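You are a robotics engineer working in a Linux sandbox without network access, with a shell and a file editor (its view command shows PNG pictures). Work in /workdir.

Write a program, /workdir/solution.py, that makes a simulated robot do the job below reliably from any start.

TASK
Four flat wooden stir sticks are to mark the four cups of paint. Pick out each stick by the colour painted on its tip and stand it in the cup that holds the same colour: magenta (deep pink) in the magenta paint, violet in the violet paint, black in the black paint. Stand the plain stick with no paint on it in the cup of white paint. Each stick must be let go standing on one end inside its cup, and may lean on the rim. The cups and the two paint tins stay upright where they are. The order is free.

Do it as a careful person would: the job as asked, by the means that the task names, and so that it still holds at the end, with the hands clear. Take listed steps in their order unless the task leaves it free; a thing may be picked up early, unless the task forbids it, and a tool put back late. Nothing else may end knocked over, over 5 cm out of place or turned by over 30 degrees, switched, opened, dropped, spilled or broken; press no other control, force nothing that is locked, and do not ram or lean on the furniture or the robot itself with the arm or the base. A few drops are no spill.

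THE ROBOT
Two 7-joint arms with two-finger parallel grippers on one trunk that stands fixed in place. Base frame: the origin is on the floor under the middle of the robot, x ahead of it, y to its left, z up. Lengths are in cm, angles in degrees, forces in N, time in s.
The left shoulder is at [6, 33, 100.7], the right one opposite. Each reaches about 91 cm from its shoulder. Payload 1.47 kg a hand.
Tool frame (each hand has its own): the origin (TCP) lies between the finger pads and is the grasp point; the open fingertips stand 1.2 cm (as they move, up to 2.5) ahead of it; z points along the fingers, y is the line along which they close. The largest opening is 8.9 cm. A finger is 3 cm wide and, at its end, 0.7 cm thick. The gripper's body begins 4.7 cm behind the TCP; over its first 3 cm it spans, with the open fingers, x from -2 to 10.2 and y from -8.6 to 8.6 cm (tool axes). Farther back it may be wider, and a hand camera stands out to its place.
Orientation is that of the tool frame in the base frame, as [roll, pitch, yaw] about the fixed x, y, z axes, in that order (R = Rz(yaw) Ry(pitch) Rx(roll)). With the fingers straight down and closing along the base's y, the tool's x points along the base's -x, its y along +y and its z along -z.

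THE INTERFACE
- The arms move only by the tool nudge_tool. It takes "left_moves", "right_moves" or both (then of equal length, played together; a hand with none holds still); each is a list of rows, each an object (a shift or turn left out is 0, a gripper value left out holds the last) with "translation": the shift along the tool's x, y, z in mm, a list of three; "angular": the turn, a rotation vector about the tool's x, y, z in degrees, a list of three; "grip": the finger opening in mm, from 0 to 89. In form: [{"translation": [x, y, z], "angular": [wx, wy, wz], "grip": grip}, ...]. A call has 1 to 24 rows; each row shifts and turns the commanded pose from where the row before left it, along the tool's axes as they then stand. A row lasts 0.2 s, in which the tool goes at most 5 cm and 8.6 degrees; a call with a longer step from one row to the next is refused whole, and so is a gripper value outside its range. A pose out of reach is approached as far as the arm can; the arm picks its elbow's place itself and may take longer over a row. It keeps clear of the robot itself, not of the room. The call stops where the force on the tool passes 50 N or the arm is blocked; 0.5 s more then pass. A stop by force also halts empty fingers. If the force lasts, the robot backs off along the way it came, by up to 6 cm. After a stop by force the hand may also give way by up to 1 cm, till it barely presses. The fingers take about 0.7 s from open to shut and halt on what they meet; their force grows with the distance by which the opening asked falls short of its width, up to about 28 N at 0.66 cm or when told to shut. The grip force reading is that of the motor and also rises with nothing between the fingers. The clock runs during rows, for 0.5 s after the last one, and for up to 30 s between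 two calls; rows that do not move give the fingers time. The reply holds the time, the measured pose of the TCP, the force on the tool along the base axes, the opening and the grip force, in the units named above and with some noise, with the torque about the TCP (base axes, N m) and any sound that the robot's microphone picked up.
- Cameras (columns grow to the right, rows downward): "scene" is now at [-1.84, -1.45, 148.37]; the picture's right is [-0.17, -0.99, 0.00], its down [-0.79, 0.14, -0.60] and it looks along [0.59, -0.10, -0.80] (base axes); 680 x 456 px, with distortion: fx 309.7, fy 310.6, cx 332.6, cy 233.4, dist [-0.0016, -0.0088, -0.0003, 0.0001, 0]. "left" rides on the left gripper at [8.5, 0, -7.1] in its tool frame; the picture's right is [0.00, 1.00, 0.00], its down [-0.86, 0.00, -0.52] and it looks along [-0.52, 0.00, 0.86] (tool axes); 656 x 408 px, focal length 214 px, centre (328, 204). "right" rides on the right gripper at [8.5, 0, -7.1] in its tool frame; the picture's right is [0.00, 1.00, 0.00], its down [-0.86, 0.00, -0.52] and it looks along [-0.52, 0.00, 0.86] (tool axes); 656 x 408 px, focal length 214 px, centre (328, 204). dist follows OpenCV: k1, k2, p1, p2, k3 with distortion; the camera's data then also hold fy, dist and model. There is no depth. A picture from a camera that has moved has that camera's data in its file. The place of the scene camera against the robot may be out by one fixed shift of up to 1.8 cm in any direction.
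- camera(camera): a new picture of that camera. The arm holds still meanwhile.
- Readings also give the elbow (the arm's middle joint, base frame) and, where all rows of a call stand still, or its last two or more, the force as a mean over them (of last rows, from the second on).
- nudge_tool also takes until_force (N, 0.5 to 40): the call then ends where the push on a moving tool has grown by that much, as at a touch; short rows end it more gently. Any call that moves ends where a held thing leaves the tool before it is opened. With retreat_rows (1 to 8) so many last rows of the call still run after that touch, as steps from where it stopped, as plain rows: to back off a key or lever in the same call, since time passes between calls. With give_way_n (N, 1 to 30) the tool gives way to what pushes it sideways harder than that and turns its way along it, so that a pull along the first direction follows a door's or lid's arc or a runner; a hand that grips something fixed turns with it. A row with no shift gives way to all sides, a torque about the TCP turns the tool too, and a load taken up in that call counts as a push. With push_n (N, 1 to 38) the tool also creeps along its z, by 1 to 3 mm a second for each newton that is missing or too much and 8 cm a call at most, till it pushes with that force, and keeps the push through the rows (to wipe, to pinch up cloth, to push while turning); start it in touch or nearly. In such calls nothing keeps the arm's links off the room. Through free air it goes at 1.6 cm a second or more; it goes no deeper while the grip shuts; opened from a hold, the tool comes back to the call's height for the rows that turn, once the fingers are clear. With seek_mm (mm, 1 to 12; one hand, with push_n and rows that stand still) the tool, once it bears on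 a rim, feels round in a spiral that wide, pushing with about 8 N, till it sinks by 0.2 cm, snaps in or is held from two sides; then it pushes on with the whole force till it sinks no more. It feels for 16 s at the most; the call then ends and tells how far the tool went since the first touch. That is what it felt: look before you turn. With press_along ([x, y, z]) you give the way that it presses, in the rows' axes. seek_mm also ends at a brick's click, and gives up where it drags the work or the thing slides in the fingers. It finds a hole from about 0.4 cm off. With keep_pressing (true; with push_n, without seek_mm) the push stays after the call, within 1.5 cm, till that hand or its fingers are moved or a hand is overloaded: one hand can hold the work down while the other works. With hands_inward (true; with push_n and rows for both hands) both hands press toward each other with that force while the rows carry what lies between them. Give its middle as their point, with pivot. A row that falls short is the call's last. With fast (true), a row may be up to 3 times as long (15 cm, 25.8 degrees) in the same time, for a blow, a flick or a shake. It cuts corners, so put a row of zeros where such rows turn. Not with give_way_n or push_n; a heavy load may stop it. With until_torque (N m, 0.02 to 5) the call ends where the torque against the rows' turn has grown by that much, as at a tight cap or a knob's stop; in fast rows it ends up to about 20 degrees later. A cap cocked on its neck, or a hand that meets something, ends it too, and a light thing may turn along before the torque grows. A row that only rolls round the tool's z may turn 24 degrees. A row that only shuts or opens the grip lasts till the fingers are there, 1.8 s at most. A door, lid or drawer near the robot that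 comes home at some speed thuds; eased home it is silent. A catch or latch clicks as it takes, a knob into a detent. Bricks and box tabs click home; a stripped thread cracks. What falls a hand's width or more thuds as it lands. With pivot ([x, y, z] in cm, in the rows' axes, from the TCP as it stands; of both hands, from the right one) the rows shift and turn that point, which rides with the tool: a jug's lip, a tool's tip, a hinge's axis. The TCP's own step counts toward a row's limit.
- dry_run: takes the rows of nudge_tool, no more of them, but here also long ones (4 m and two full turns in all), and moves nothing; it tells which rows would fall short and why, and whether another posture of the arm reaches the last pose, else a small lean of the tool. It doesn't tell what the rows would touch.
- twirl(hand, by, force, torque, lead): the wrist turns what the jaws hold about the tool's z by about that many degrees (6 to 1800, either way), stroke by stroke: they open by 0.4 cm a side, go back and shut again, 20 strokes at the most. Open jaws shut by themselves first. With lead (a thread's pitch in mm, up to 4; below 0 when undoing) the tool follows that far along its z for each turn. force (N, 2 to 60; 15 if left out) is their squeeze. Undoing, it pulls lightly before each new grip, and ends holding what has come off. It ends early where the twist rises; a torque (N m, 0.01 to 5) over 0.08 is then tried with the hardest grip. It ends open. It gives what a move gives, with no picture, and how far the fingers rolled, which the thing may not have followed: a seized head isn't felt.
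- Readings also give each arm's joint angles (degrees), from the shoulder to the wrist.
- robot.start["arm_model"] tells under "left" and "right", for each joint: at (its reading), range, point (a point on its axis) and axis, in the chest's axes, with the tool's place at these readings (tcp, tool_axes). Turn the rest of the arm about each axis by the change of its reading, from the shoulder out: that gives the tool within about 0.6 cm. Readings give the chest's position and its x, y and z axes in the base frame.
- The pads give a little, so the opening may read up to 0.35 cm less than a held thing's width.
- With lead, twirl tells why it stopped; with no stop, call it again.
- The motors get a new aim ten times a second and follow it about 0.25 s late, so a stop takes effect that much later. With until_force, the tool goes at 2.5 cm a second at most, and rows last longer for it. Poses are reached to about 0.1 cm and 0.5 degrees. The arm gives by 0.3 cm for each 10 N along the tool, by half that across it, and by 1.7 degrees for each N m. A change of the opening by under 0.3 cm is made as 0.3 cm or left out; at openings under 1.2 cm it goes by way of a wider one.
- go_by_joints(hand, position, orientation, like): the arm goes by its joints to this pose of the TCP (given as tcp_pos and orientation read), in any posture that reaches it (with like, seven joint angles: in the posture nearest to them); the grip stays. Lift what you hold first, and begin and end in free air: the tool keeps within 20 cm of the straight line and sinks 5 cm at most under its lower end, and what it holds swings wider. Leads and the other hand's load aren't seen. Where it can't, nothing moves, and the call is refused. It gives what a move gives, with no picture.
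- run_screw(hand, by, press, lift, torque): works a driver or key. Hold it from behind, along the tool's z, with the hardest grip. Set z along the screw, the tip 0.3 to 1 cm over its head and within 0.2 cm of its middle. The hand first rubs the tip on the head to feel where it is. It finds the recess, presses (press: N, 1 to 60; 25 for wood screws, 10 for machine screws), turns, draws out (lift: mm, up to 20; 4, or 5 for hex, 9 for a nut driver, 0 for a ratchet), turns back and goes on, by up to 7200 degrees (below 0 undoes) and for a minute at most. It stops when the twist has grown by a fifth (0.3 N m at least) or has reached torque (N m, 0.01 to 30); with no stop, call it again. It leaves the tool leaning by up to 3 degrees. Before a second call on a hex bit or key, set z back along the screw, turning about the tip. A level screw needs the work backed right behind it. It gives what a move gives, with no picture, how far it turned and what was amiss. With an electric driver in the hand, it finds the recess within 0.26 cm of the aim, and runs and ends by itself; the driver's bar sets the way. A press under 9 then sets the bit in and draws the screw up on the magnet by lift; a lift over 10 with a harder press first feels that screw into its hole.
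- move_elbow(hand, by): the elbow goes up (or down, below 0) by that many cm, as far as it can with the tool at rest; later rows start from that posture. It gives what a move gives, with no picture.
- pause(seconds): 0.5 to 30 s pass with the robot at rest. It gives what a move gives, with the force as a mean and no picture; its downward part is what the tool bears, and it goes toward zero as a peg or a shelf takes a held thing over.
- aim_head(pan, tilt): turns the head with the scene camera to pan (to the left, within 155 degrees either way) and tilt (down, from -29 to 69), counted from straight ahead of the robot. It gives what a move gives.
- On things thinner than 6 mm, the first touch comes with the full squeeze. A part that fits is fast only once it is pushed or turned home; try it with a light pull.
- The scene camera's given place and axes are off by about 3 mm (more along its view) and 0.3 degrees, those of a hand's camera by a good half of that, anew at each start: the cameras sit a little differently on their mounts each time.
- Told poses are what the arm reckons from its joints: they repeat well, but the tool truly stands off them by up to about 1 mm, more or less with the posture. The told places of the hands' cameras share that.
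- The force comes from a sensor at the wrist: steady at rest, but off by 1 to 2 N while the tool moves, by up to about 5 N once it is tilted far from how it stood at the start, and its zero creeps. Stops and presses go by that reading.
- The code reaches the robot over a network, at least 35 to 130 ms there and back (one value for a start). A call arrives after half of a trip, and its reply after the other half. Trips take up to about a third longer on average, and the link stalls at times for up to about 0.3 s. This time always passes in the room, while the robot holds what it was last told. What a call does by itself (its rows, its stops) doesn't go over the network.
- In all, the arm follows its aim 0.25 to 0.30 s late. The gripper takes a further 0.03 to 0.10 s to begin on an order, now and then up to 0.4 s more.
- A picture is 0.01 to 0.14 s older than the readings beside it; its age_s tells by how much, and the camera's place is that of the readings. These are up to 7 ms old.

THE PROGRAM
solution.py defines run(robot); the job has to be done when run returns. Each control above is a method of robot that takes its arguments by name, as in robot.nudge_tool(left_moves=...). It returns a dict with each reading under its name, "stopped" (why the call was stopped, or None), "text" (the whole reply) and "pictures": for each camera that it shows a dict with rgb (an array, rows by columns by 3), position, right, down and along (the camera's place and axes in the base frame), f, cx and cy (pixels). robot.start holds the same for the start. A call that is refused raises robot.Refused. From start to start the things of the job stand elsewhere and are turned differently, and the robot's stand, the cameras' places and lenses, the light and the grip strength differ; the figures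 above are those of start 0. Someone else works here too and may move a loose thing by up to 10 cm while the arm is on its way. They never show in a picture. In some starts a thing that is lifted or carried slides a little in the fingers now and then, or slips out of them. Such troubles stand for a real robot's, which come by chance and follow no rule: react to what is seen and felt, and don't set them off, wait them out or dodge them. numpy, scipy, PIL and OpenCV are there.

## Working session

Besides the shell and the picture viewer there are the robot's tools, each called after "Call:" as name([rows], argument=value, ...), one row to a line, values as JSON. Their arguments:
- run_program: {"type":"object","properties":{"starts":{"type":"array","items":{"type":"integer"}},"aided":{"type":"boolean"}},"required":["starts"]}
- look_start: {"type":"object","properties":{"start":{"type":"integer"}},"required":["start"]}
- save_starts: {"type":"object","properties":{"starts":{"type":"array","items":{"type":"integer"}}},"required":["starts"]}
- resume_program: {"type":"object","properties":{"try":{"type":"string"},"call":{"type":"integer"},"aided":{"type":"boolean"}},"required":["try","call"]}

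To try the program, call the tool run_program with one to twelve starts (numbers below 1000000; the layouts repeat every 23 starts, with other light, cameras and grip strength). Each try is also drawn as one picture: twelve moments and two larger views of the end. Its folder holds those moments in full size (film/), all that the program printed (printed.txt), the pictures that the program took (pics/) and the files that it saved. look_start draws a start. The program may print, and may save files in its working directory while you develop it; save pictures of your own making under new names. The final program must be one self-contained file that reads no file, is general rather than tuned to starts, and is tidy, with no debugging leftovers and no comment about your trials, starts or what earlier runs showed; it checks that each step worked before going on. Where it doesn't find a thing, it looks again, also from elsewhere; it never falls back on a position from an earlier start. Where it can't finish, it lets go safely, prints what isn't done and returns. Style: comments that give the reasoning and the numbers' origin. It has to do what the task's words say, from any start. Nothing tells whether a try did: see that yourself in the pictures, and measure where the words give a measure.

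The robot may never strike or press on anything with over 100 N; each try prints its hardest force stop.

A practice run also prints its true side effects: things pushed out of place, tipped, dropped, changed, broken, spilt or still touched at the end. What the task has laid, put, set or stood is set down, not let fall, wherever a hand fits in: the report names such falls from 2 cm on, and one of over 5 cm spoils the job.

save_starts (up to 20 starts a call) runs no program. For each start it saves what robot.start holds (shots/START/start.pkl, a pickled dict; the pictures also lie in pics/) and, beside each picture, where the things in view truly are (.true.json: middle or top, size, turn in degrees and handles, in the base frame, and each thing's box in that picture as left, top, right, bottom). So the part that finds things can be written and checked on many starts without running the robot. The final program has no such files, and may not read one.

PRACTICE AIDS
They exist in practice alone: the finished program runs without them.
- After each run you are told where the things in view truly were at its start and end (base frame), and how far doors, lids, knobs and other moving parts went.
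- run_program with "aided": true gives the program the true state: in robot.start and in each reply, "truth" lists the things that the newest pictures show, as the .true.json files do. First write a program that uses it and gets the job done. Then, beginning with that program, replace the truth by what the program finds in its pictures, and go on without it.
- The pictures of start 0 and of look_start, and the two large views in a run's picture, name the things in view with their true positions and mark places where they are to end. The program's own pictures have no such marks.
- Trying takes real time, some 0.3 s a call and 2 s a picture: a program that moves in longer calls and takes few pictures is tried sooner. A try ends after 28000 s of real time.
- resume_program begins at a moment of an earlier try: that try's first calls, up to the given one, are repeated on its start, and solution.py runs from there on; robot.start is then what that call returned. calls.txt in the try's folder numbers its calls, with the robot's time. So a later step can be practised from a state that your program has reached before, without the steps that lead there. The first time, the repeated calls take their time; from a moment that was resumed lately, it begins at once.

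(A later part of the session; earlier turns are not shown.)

View /workdir/runs/024_start116/film.png

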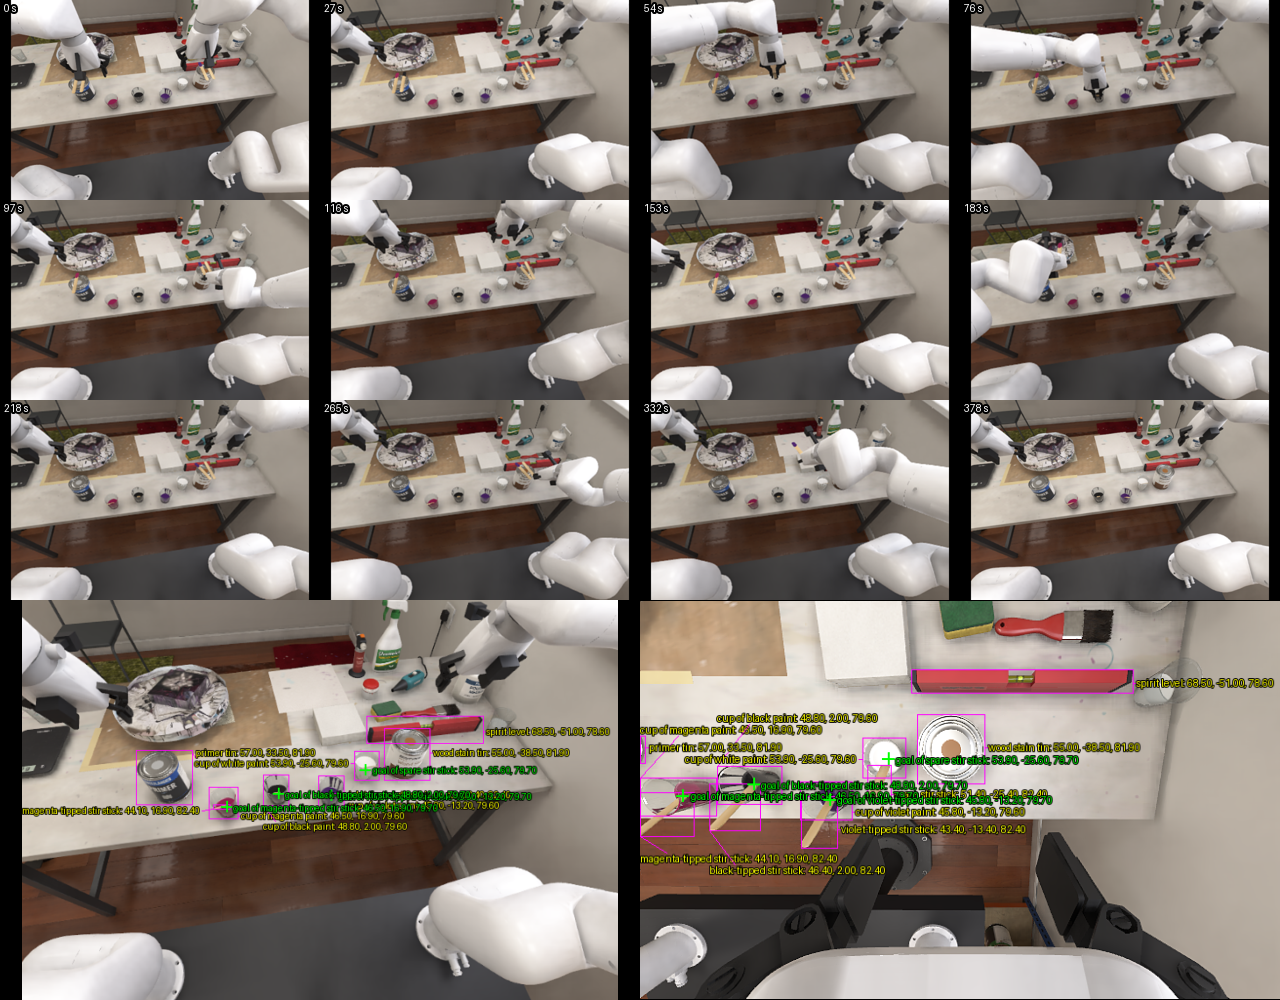

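Call:
run_program(starts=[128,129,130,131,132,133,134,135,136,137,138], aided=false)

```text
start 128: the program ran to its end; ended at 265 s after 165 calls; force stops 0; side effects: none; picture: runs/025_start128/film.png
truly, at the start (base frame, cm): magenta-tipped stir stick middle [61.7, 22.2, 87.9], turned 0.0 degrees; cup of magenta paint middle [50.5, 11.4, 79.6], turned -112.0 degrees; violet-tipped stir stick middle [59.7, -49.8, 87.9], turned 0.0 degrees; cup of violet paint middle [52.6, -22.6, 79.6], turned -105.0 degrees; black-tipped stir stick middle [62.0, 18.2, 87.9], turned 0.0 degrees; cup of black paint middle [57.7, -5.0, 79.6], turned 92.0 degrees; spare stir stick middle [60.0, -53.8, 87.9], turned 0.0 degrees; cup of white paint middle [59.9, -36.7, 79.6], turned 120.0 degrees
truly, at the end (base frame, cm): magenta-tipped stir stick middle [48.1, 11.3, 82.4], turned -1.0 degrees; cup of magenta paint middle [50.5, 11.4, 79.6], turned -112.0 degrees; violet-tipped stir stick middle [50.2, -22.8, 82.4], turned 2.0 degrees; cup of violet paint middle [52.6, -22.6, 79.6], turned -105.0 degrees; black-tipped stir stick middle [56.5, -7.1, 82.4], turned 56.0 degrees; cup of black paint middle [57.7, -5.0, 79.6], turned 92.0 degrees; spare stir stick middle [57.4, -36.8, 82.4], turned 0.0 degrees; cup of white paint middle [59.9, -36.7, 79.6], turned 120.0 degrees; wood stain tin middle [60.0, -51.3, 81.9], turned -90.0 degrees; primer tin middle [62.0, 20.7, 81.9], turned -90.0 degrees; spirit level middle [73.5, -56.0, 78.6], turned -90.0 degrees; sponge middle [86.0, -46.0, 77.6]
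truly, parts that move: dial turns from 0 (shut) to 355 (open) degrees: 0 at the start, 0 to 0 on the way, 0 at the end
All four sticks stand in their cups.

start 129: the program ran to its end; ended at 269 s after 166 calls; force stops 0; side effects: none; picture: runs/025_start129/film.png
truly, at the start (base frame, cm): magenta-tipped stir stick middle [67.1, 31.5, 87.9], turned 0.0 degrees; cup of magenta paint middle [64.4, 17.1, 79.6], turned 58.0 degrees; violet-tipped stir stick middle [65.1, -40.5, 87.9], turned 0.0 degrees; cup of violet paint middle [65.3, -9.3, 79.6], turned 33.0 degrees; black-tipped stir stick middle [67.4, 27.5, 87.9], turned 0.0 degrees; cup of black paint middle [53.9, -4.4, 79.6], turned 103.0 degrees; cup of white paint middle [53.2, -26.1, 79.6], turned 85.0 degrees; wood stain tin middle [65.4, -42.0, 81.9], turned -90.0 degrees
truly, at the end (base frame, cm): magenta-tipped stir stick middle [62.6, 15.4, 82.4], turned 40.0 degrees; cup of magenta paint middle [64.4, 17.1, 79.6], turned 58.0 degrees; violet-tipped stir stick middle [64.7, -6.9, 82.4], turned -80.0 degrees; cup of violet paint middle [65.3, -9.3, 79.6], turned 33.0 degrees; black-tipped stir stick middle [51.7, -5.5, 82.4], turned 21.0 degrees; cup of black paint middle [53.9, -4.4, 79.6], turned 103.0 degrees; spare stir stick middle [50.7, -26.0, 82.4], turned 0.0 degrees; cup of white paint middle [53.2, -26.1, 79.6], turned 85.0 degrees; wood stain tin middle [65.4, -42.0, 81.9], turned -90.0 degrees; primer tin middle [67.4, 30.0, 81.9], turned -90.0 degrees; spirit level middle [73.5, -61.0, 78.6], turned -90.0 degrees; new canvas middle [81.5, -32.0, 78.0], turned -87.0 degrees; sponge middle [86.0, -51.0, 77.6]
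truly, parts that move: paint tray turns from 0 (shut) to 360 (open) degrees: 0 at the start, 0 to 0 on the way, 0 at the end; dial turns from 0 (shut) to 355 (open) degrees: 0 at the start, 0 to 0 on the way, 0 at the end
All four sticks stand in their cups.

start 130: the program ran to its end; ended at 273 s after 186 calls; force stops 0; side effects: none; picture: runs/025_start130/film.png
truly, at the start (base frame, cm): magenta-tipped stir stick middle [49.2, 41.5, 87.9], turned 0.0 degrees; cup of magenta paint middle [44.5, 25.0, 79.6], turned -90.0 degrees; violet-tipped stir stick middle [47.2, -30.5, 87.9], turned 0.0 degrees; cup of violet paint middle [45.0, -1.1, 79.6], turned -90.0 degrees; black-tipped stir stick middle [49.5, 37.5, 87.9], turned 0.0 degrees; cup of black paint middle [45.8, 10.4, 79.6], turned 164.0 degrees; spare stir stick middle [47.5, -34.5, 87.9], turned 0.0 degrees; cup of white paint middle [47.5, -18.7, 79.6], turned 77.0 degrees; wood stain tin middle [47.5, -32.0, 81.9], turned -90.0 degrees; primer tin middle [49.5, 40.0, 81.9], turned -90.0 degrees
truly, at the end (base frame, cm): magenta-tipped stir stick middle [42.1, 25.0, 82.4], turned 0.0 degrees; cup of magenta paint middle [44.5, 25.0, 79.6], turned -90.0 degrees; violet-tipped stir stick middle [46.8, -2.7, 82.4], turned 140.0 degrees; cup of violet paint middle [45.0, -1.1, 79.6], turned -90.0 degrees; black-tipped stir stick middle [43.4, 10.6, 82.4], turned -1.0 degrees; cup of black paint middle [45.8, 10.4, 79.6], turned 164.0 degrees; spare stir stick middle [49.4, -20.4, 82.4], turned 140.0 degrees; cup of white paint middle [47.5, -18.7, 79.6], turned 77.0 degrees; primer tin middle [49.5, 40.0, 81.9], turned -90.0 degrees; wood stain tin middle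 [47.5, -32.0, 81.9], turned -90.0 degrees; spirit level middle [68.5, -51.0, 78.6], turned -90.0 degrees; sponge middle [81.0, -41.0, 77.6]; flat brush middle [79.0, -58.0, 76.8], turned -90.0 degrees; medium pump middle [85.1, -76.0, 93.9], slid to -0.0 (shut 0.0, open 1.3)
truly, parts that move: dial turns from 0 (shut) to 355 (open) degrees: 0 at the start, 0 to 0 on the way, 0 at the end; medium pump slides from 0 (shut) to 13 (open) mm: -0 at the start, -0 to -0 on the way, -0 at the end
All four sticks stand in their cups.

start 131: the program ran to its end; ended at 258 s after 164 calls; force stops 0; side effects: none; picture: runs/025_start131/film.png
truly, at the start (base frame, cm): magenta-tipped stir stick middle [56.7, 32.3, 87.9], turned 0.0 degrees; cup of magenta paint middle [45.3, 21.6, 79.6], turned -50.0 degrees; violet-tipped stir stick middle [54.7, -39.7, 87.9], turned 0.0 degrees; cup of violet paint middle [45.3, -8.8, 79.6], turned -164.0 degrees; black-tipped stir stick middle [57.0, 28.3, 87.9], turned 0.0 degrees; cup of black paint middle [50.6, 1.8, 79.6], turned 80.0 degrees; spare stir stick middle [55.0, -43.7, 87.9], turned 0.0 degrees; cup of white paint middle [51.1, -21.5, 79.6], turned -95.0 degrees; paint scale tare button middle [71.4, 72.8, 77.9], slid to -0.0 (shut 0.0, open 0.2); wood stain tin middle [55.0, -41.2, 81.9], turned -90.0 degrees
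truly, at the end (base frame, cm): magenta-tipped stir stick middle [42.9, 21.8, 82.4], turned -2.0 degrees; cup of magenta paint middle [45.4, 21.6, 79.6], turned -50.0 degrees; violet-tipped stir stick middle [42.9, -8.9, 82.4], turned -1.0 degrees; cup of violet paint middle [45.3, -8.8, 79.6], turned -164.0 degrees; black-tipped stir stick middle [48.2, 1.7, 82.4], turned -1.0 degrees; cup of black paint middle [50.6, 1.8, 79.6], turned 80.0 degrees; spare stir stick middle [48.6, -21.5, 82.5], turned 0.0 degrees; cup of white paint middle [51.1, -21.5, 79.6], turned -95.0 degrees; primer tin middle [57.0, 30.8, 81.9], turned -90.0 degrees; wood stain tin middle [55.0, -41.2, 81.9], turned -90.0 degrees; spirit level middle [68.5, -51.0, 78.6], turned -90.0 degrees; sponge middle [81.0, -41.0, 77.6]; flat brush middle [79.0, -58.0, 76.8], turned -90.0 degrees; medium pump middle [85.1, -76.0, 93.9], slid to -0.0 (shut 0.0, open 1.3)
truly, parts that move: paint scale tare button slides from 0 (shut) to 2 (open) mm: -0 at the start, -0 to -0 on the way, -0 at the end; paint tray turns from 0 (shut) to 360 (open) degrees: 0 at the start, 0 to 0 on the way, 0 at the end; medium pump slides from 0 (shut) to 13 (open) mm: -0 at the start, -0 to -0 on the way, -0 at the end
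All four sticks stand in their cups.

start 132: the program ran to its end; ended at 330 s after 198 calls; force stops 0; side effects: none; picture: runs/025_start132/film.png
truly, at the start (base frame, cm): magenta-tipped stir stick middle [61.7, 35.6, 87.9], turned 0.0 degrees; cup of magenta paint middle [55.4, 13.8, 79.6], turned 88.0 degrees; violet-tipped stir stick middle [59.7, -36.4, 87.9], turned 0.0 degrees; cup of violet paint middle [52.5, -5.3, 79.6], turned -71.0 degrees; black-tipped stir stick middle [62.0, 31.6, 87.9], turned 0.0 degrees; cup of black paint middle [57.0, 5.1, 79.6], turned -90.0 degrees; spare stir stick middle [60.0, -40.4, 87.9], turned 0.0 degrees; cup of white paint middle [56.7, -26.1, 79.6], turned -19.0 degrees; primer tin middle [62.0, 34.1, 81.9], turned -90.0 degrees
truly, at the end (base frame, cm): magenta-tipped stir stick middle [53.0, 13.8, 82.4], turned -2.0 degrees; cup of magenta paint middle [55.4, 13.8, 79.6], turned 88.0 degrees; violet-tipped stir stick middle [50.1, -5.2, 82.4], turned -1.0 degrees; cup of violet paint middle [52.5, -5.3, 79.6], turned -71.0 degrees; black-tipped stir stick middle [54.5, 5.1, 82.4], turned 1.0 degrees; cup of black paint middle [57.0, 5.1, 79.6], turned -90.0 degrees; spare stir stick middle [54.2, -26.0, 82.4], turned -4.0 degrees; cup of white paint middle [56.7, -26.1, 79.6], turned -19.0 degrees; wood stain tin middle [60.0, -37.9, 81.9], turned -90.0 degrees; primer tin middle [62.0, 34.1, 81.9], turned -90.0 degrees; new canvas middle [81.5, -32.0, 78.0], turned -87.0 degrees; spirit level middle [73.5, -61.0, 78.6], turned -90.0 degrees; sponge middle [86.0, -51.0, 77.6]
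Looking again: stopped in row 3 (right hand): the held thing left the tool; the commanded pose is now the measured one.
All four sticks stand in their cups.

start 133: the program ran to its end; ended at 266 s after 166 calls; force stops 0; side effects: none; picture: runs/025_start133/film.png
truly, at the start (base frame, cm): magenta-tipped stir stick middle [51.7, 33.0, 87.9], turned 0.0 degrees; cup of magenta paint middle [44.0, 18.1, 79.6], turned 83.0 degrees; violet-tipped stir stick middle [49.7, -39.0, 87.9], turned 0.0 degrees; cup of violet paint middle [47.0, -11.5, 79.6], turned -90.0 degrees; black-tipped stir stick middle [52.0, 29.0, 87.9], turned 0.0 degrees; cup of black paint middle [46.9, -0.8, 79.6], turned -133.0 degrees; spare stir stick middle [50.0, -43.0, 87.9], turned 0.0 degrees; cup of white paint middle [39.8, -23.4, 79.6], turned 141.0 degrees; primer tin middle [52.0, 31.5, 81.9], turned -90.0 degrees; wood stain tin middle [50.0, -40.5, 81.9], turned -90.0 degrees
truly, at the end (base frame, cm): magenta-tipped stir stick middle [41.6, 18.3, 82.3], turned -2.0 degrees; cup of magenta paint middle [44.0, 18.1, 79.6], turned 83.0 degrees; violet-tipped stir stick middle [44.6, -11.5, 82.4], turned -1.0 degrees; cup of violet paint middle [47.0, -11.5, 79.6], turned -90.0 degrees; black-tipped stir stick middle [44.5, -0.6, 82.4], turned 0.0 degrees; cup of black paint middle [46.9, -0.8, 79.6], turned -133.0 degrees; spare stir stick middle [37.3, -23.4, 82.4], turned 1.0 degrees; cup of white paint middle [39.8, -23.4, 79.6], turned 141.0 degrees; primer tin middle [52.0, 31.5, 81.9], turned -90.0 degrees; wood stain tin middle [50.0, -40.5, 81.9], turned -90.0 degrees; spirit level middle [63.5, -51.0, 78.6], turned -90.0 degrees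; sponge middle [76.0, -41.0, 77.6]; flat brush middle [74.0, -58.0, 76.8], turned -90.0 degrees; medium pump middle [80.1, -76.0, 93.9], slid to -0.0 (shut 0.0, open 1.3); new canvas middle [71.5, -22.0, 78.0], turned -87.0 degrees; cup of varnish middle [62.0, -78.0, 79.6], turned -90.0 degrees
truly, parts that move: paint tray turns from 0 (shut) to 360 (open) degrees: 0 at the start, 0 to 0 on the way, 0 at the end; medium pump slides from 0 (shut) to 13 (open) mm: -0 at the start, -0 to -0 on the way, -0 at the end
All four sticks stand in their cups.

start 134: the program ran to its end; ended at 270 s after 175 calls; force stops 0; side effects: none; picture: runs/025_start134/film.png
truly, at the start (base frame, cm): magenta-tipped stir stick middle [51.7, 24.9, 87.9], turned 0.0 degrees; cup of magenta paint middle [44.7, 3.6, 79.6], turned -77.0 degrees; violet-tipped stir stick middle [49.7, -47.1, 87.9], turned 0.0 degrees; cup of violet paint middle [44.2, -22.8, 79.6], turned -141.0 degrees; black-tipped stir stick middle [52.0, 20.9, 87.9], turned 0.0 degrees; cup of black paint middle [41.4, -8.2, 79.6], turned -8.0 degrees; spare stir stick middle [50.0, -51.1, 87.9], turned 0.0 degrees; cup of white paint middle [43.5, -34.2, 79.6], turned 71.0 degrees; wood stain tin middle [50.0, -48.6, 81.9], turned -90.0 degrees; primer tin middle [52.0, 23.4, 81.9], turned -90.0 degrees; spirit level middle [63.5, -51.0, 78.6], turned -90.0 degrees
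truly, at the end (base frame, cm): magenta-tipped stir stick middle [45.8, 5.8, 82.4], turned -122.0 degrees; cup of magenta paint middle [44.7, 3.6, 79.6], turned -76.0 degrees; violet-tipped stir stick middle [41.8, -22.7, 82.4], turned 1.0 degrees; cup of violet paint middle [44.3, -22.8, 79.6], turned -141.0 degrees; black-tipped stir stick middle [39.0, -8.3, 82.4], turned -1.0 degrees; cup of black paint middle [41.4, -8.2, 79.6], turned -8.0 degrees; spare stir stick middle [41.0, -34.2, 82.5], turned 0.0 degrees; cup of white paint middle [43.5, -34.2, 79.6], turned 71.0 degrees; primer tin middle [52.0, 23.4, 81.9], turned -90.0 degrees; wood stain tin middle [50.0, -48.6, 81.9], turned -90.0 degrees; spirit level middle [63.5, -51.0, 78.6], turned -90.0 degrees; sponge middle [76.0, -41.0, 77.6]; flat brush middle [74.0, -58.0, 76.8], turned -90.0 degrees; medium pump middle [80.1, -76.0, 93.9], slid to -0.0 (shut 0.0, open 1.3); new canvas middle [71.5, -22.0, 78.0], turned -87.0 degrees; cup of varnish middle [62.0, -78.0, 79.6], turned -90.0 degrees
truly, parts that move: paint tray turns from 0 (shut) to 360 (open) degrees: 0 at the start, 0 to 0 on the way, 0 at the end; medium pump slides from 0 (shut) to 13 (open) mm: -0 at the start, -0 to -0 on the way, -0 at the end
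All four sticks stand in their cups.

start 135: the program ran to its end; ended at 276 s after 166 calls; force stops 0; side effects: none; picture: runs/025_start135/film.png
truly, at the start (base frame, cm): magenta-tipped stir stick middle [56.7, 18.5, 87.9], turned 0.0 degrees; cup of magenta paint middle [54.0, -2.4, 79.6], turned 83.0 degrees; violet-tipped stir stick middle [54.7, -53.5, 87.9], turned 0.0 degrees; cup of violet paint middle [53.3, -29.5, 79.6], turned -123.0 degrees; black-tipped stir stick middle [57.0, 14.5, 87.9], turned 0.0 degrees; cup of black paint middle [48.6, -15.5, 79.6], turned 165.0 degrees; spare stir stick middle [55.0, -57.5, 87.9], turned 0.0 degrees; cup of white paint middle [52.8, -43.5, 79.6], turned 173.0 degrees; wood stain tin middle [55.0, -55.0, 81.9], turned -90.0 degrees; primer tin middle [57.0, 17.0, 81.9], turned -90.0 degrees; spirit level middle [68.5, -56.0, 78.6], turned -90.0 degrees
truly, at the end (base frame, cm): magenta-tipped stir stick middle [51.6, -2.3, 82.4], turned -2.0 degrees; cup of magenta paint middle [54.0, -2.4, 79.6], turned 83.0 degrees; violet-tipped stir stick middle [50.9, -29.3, 82.4], turned -1.0 degrees; cup of violet paint middle [53.3, -29.5, 79.6], turned -123.0 degrees; black-tipped stir stick middle [46.8, -17.1, 82.4], turned 41.0 degrees; cup of black paint middle [48.6, -15.5, 79.6], turned 165.0 degrees; spare stir stick middle [50.4, -43.5, 82.4], turned -1.0 degrees; cup of white paint middle [52.8, -43.5, 79.6], turned 173.0 degrees; primer tin middle [57.0, 17.0, 81.9], turned -90.0 degrees; wood stain tin middle [55.0, -55.0, 81.9], turned -90.0 degrees; spirit level middle [68.5, -56.0, 78.6], turned -90.0 degrees; sponge middle [81.0, -46.0, 77.6]; new canvas middle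 [76.5, -27.0, 78.0], turned -87.0 degrees; flat brush middle [79.0, -63.0, 76.8], turned -90.0 degrees
truly, parts that move: dial turns from 0 (shut) to 355 (open) degrees: 0 at the start, 0 to 0 on the way, 0 at the end
All four sticks stand in their cups.

start 136: the program ran to its end; ended at 297 s after 190 calls; force stops 0; side effects: none; picture: runs/025_start136/film.png
truly, at the start (base frame, cm): magenta-tipped stir stick middle [54.9, 36.5, 87.9], turned 0.0 degrees; cup of magenta paint middle [50.9, 21.9, 79.6], turned -32.0 degrees; violet-tipped stir stick middle [52.9, -35.5, 87.9], turned 0.0 degrees; cup of violet paint middle [53.4, -7.1, 79.6], turned 82.0 degrees; black-tipped stir stick middle [55.2, 32.5, 87.9], turned 0.0 degrees; cup of black paint middle [50.0, 8.1, 79.6], turned 167.0 degrees; spare stir stick middle [53.2, -39.5, 87.9], turned 0.0 degrees; cup of white paint middle [49.6, -24.6, 79.6], turned -15.0 degrees; primer tin middle [55.2, 35.0, 81.9], turned -90.0 degrees; wood stain tin middle [53.2, -37.0, 81.9], turned -90.0 degrees
truly, at the end (base frame, cm): magenta-tipped stir stick middle [48.5, 21.8, 82.4], turned 1.0 degrees; cup of magenta paint middle [50.9, 21.9, 79.6], turned -32.0 degrees; violet-tipped stir stick middle [51.0, -7.2, 82.4], turned 1.0 degrees; cup of violet paint middle [53.4, -7.1, 79.6], turned 82.0 degrees; black-tipped stir stick middle [47.6, 8.2, 82.4], turned 2.0 degrees; cup of black paint middle [50.1, 8.1, 79.6], turned 167.0 degrees; spare stir stick middle [47.2, -24.5, 82.4], turned -1.0 degrees; cup of white paint middle [49.6, -24.6, 79.6], turned -15.0 degrees; wood stain tin middle [53.2, -37.0, 81.9], turned -90.0 degrees; primer tin middle [55.2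, 35.0, 81.9], turned -90.0 degrees
Looking again: stopped in row 1 (right hand): the held thing left the tool; the commanded pose is now the measured one.
All four sticks stand in their cups.

start 137: the program ran to its end; ended at 274 s after 166 calls; force stops 0; side effects: none; picture: runs/025_start137/film.png
truly, at the start (base frame, cm): magenta-tipped stir stick middle [56.7, 20.6, 87.9], turned 0.0 degrees; cup of magenta paint middle [44.1, 2.7, 79.6], turned 24.0 degrees; violet-tipped stir stick middle [54.7, -51.4, 87.9], turned 0.0 degrees; cup of violet paint middle [49.3, -23.7, 79.6], turned 10.0 degrees; black-tipped stir stick middle [57.0, 16.6, 87.9], turned 0.0 degrees; cup of black paint middle [48.1, -12.0, 79.6], turned 83.0 degrees; spare stir stick middle [55.0, -55.4, 87.9], turned 0.0 degrees; cup of white paint middle [53.2, -40.4, 79.6], turned -124.0 degrees; primer tin middle [57.0, 19.1, 81.9], turned -90.0 degrees; wood stain tin middle [55.0, -52.9, 81.9], turned -90.0 degrees
truly, at the end (base frame, cm): magenta-tipped stir stick middle [41.7, 2.6, 82.4], turned 0.0 degrees; cup of magenta paint middle [44.1, 2.7, 79.6], turned 24.0 degrees; violet-tipped stir stick middle [46.9, -23.7, 82.4], turned -2.0 degrees; cup of violet paint middle [49.4, -23.7, 79.6], turned 10.0 degrees; black-tipped stir stick middle [45.8, -12.9, 82.4], turned 20.0 degrees; cup of black paint middle [48.1, -12.0, 79.6], turned 83.0 degrees; spare stir stick middle [50.7, -40.4, 82.4], turned 0.0 degrees; cup of white paint middle [53.2, -40.4, 79.6], turned -124.0 degrees; wood stain tin middle [55.0, -52.9, 81.9], turned -90.0 degrees; primer tin middle [57.0, 19.1, 81.9], turned -90.0 degrees; spirit level middle [68.5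, -56.0, 78.6], turned -90.0 degrees; sponge middle [81.0, -46.0, 77.6]; new canvas middle [76.5, -27.0, 78.0], turned -87.0 degrees; flat brush middle [79.0, -63.0, 76.8], turned -90.0 degrees
truly, parts that move: dial turns from 0 (shut) to 355 (open) degrees: 0 at the start, 0 to 0 on the way, 0 at the end
All four sticks stand in their cups.

start 138: the program ran to its end; ended at 254 s after 164 calls; force stops 0; side effects: none; picture: runs/025_start138/film.png
truly, at the start (base frame, cm): magenta-tipped stir stick middle [55.0, 31.5, 87.9], turned 0.0 degrees; cup of magenta paint middle [53.3, 17.3, 79.6], turned 77.0 degrees; violet-tipped stir stick middle [53.0, -40.5, 87.9], turned 0.0 degrees; cup of violet paint middle [53.0, -11.7, 79.6], turned -134.0 degrees; black-tipped stir stick middle [55.3, 27.5, 87.9], turned 0.0 degrees; cup of black paint middle [53.0, 3.7, 79.6], turned 136.0 degrees; spare stir stick middle [53.3, -44.5, 87.9], turned 0.0 degrees; cup of white paint middle [53.2, -29.1, 79.6], turned 58.0 degrees; wood stain tin middle [53.3, -42.0, 81.9], turned -90.0 degrees; primer tin middle [55.3, 30.0, 81.9], turned -90.0 degrees
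truly, at the end (base frame, cm): magenta-tipped stir stick middle [50.9, 17.3, 82.4], turned -1.0 degrees; cup of magenta paint middle [53.3, 17.3, 79.6], turned 77.0 degrees; violet-tipped stir stick middle [50.6, -11.6, 82.4], turned -1.0 degrees; cup of violet paint middle [53.0, -11.7, 79.6], turned -134.0 degrees; black-tipped stir stick middle [50.5, 3.9, 82.4], turned 1.0 degrees; cup of black paint middle [53.0, 3.7, 79.6], turned 136.0 degrees; spare stir stick middle [50.7, -29.0, 82.5], turned 0.0 degrees; cup of white paint middle [53.2, -29.1, 79.6], turned 58.0 degrees; wood stain tin middle [53.3, -42.0, 81.9], turned -90.0 degrees; primer tin middle [55.3, 30.0, 81.9], turned -90.0 degrees; spirit level middle [73.5, -61.0, 78.6], turned -90.0 degrees; new canvas middle [81.5, -32.0, 78.0], turned -87.0 degrees; sponge middle [86.0, -51.0, 77.6]
All four sticks stand in their cups.
```

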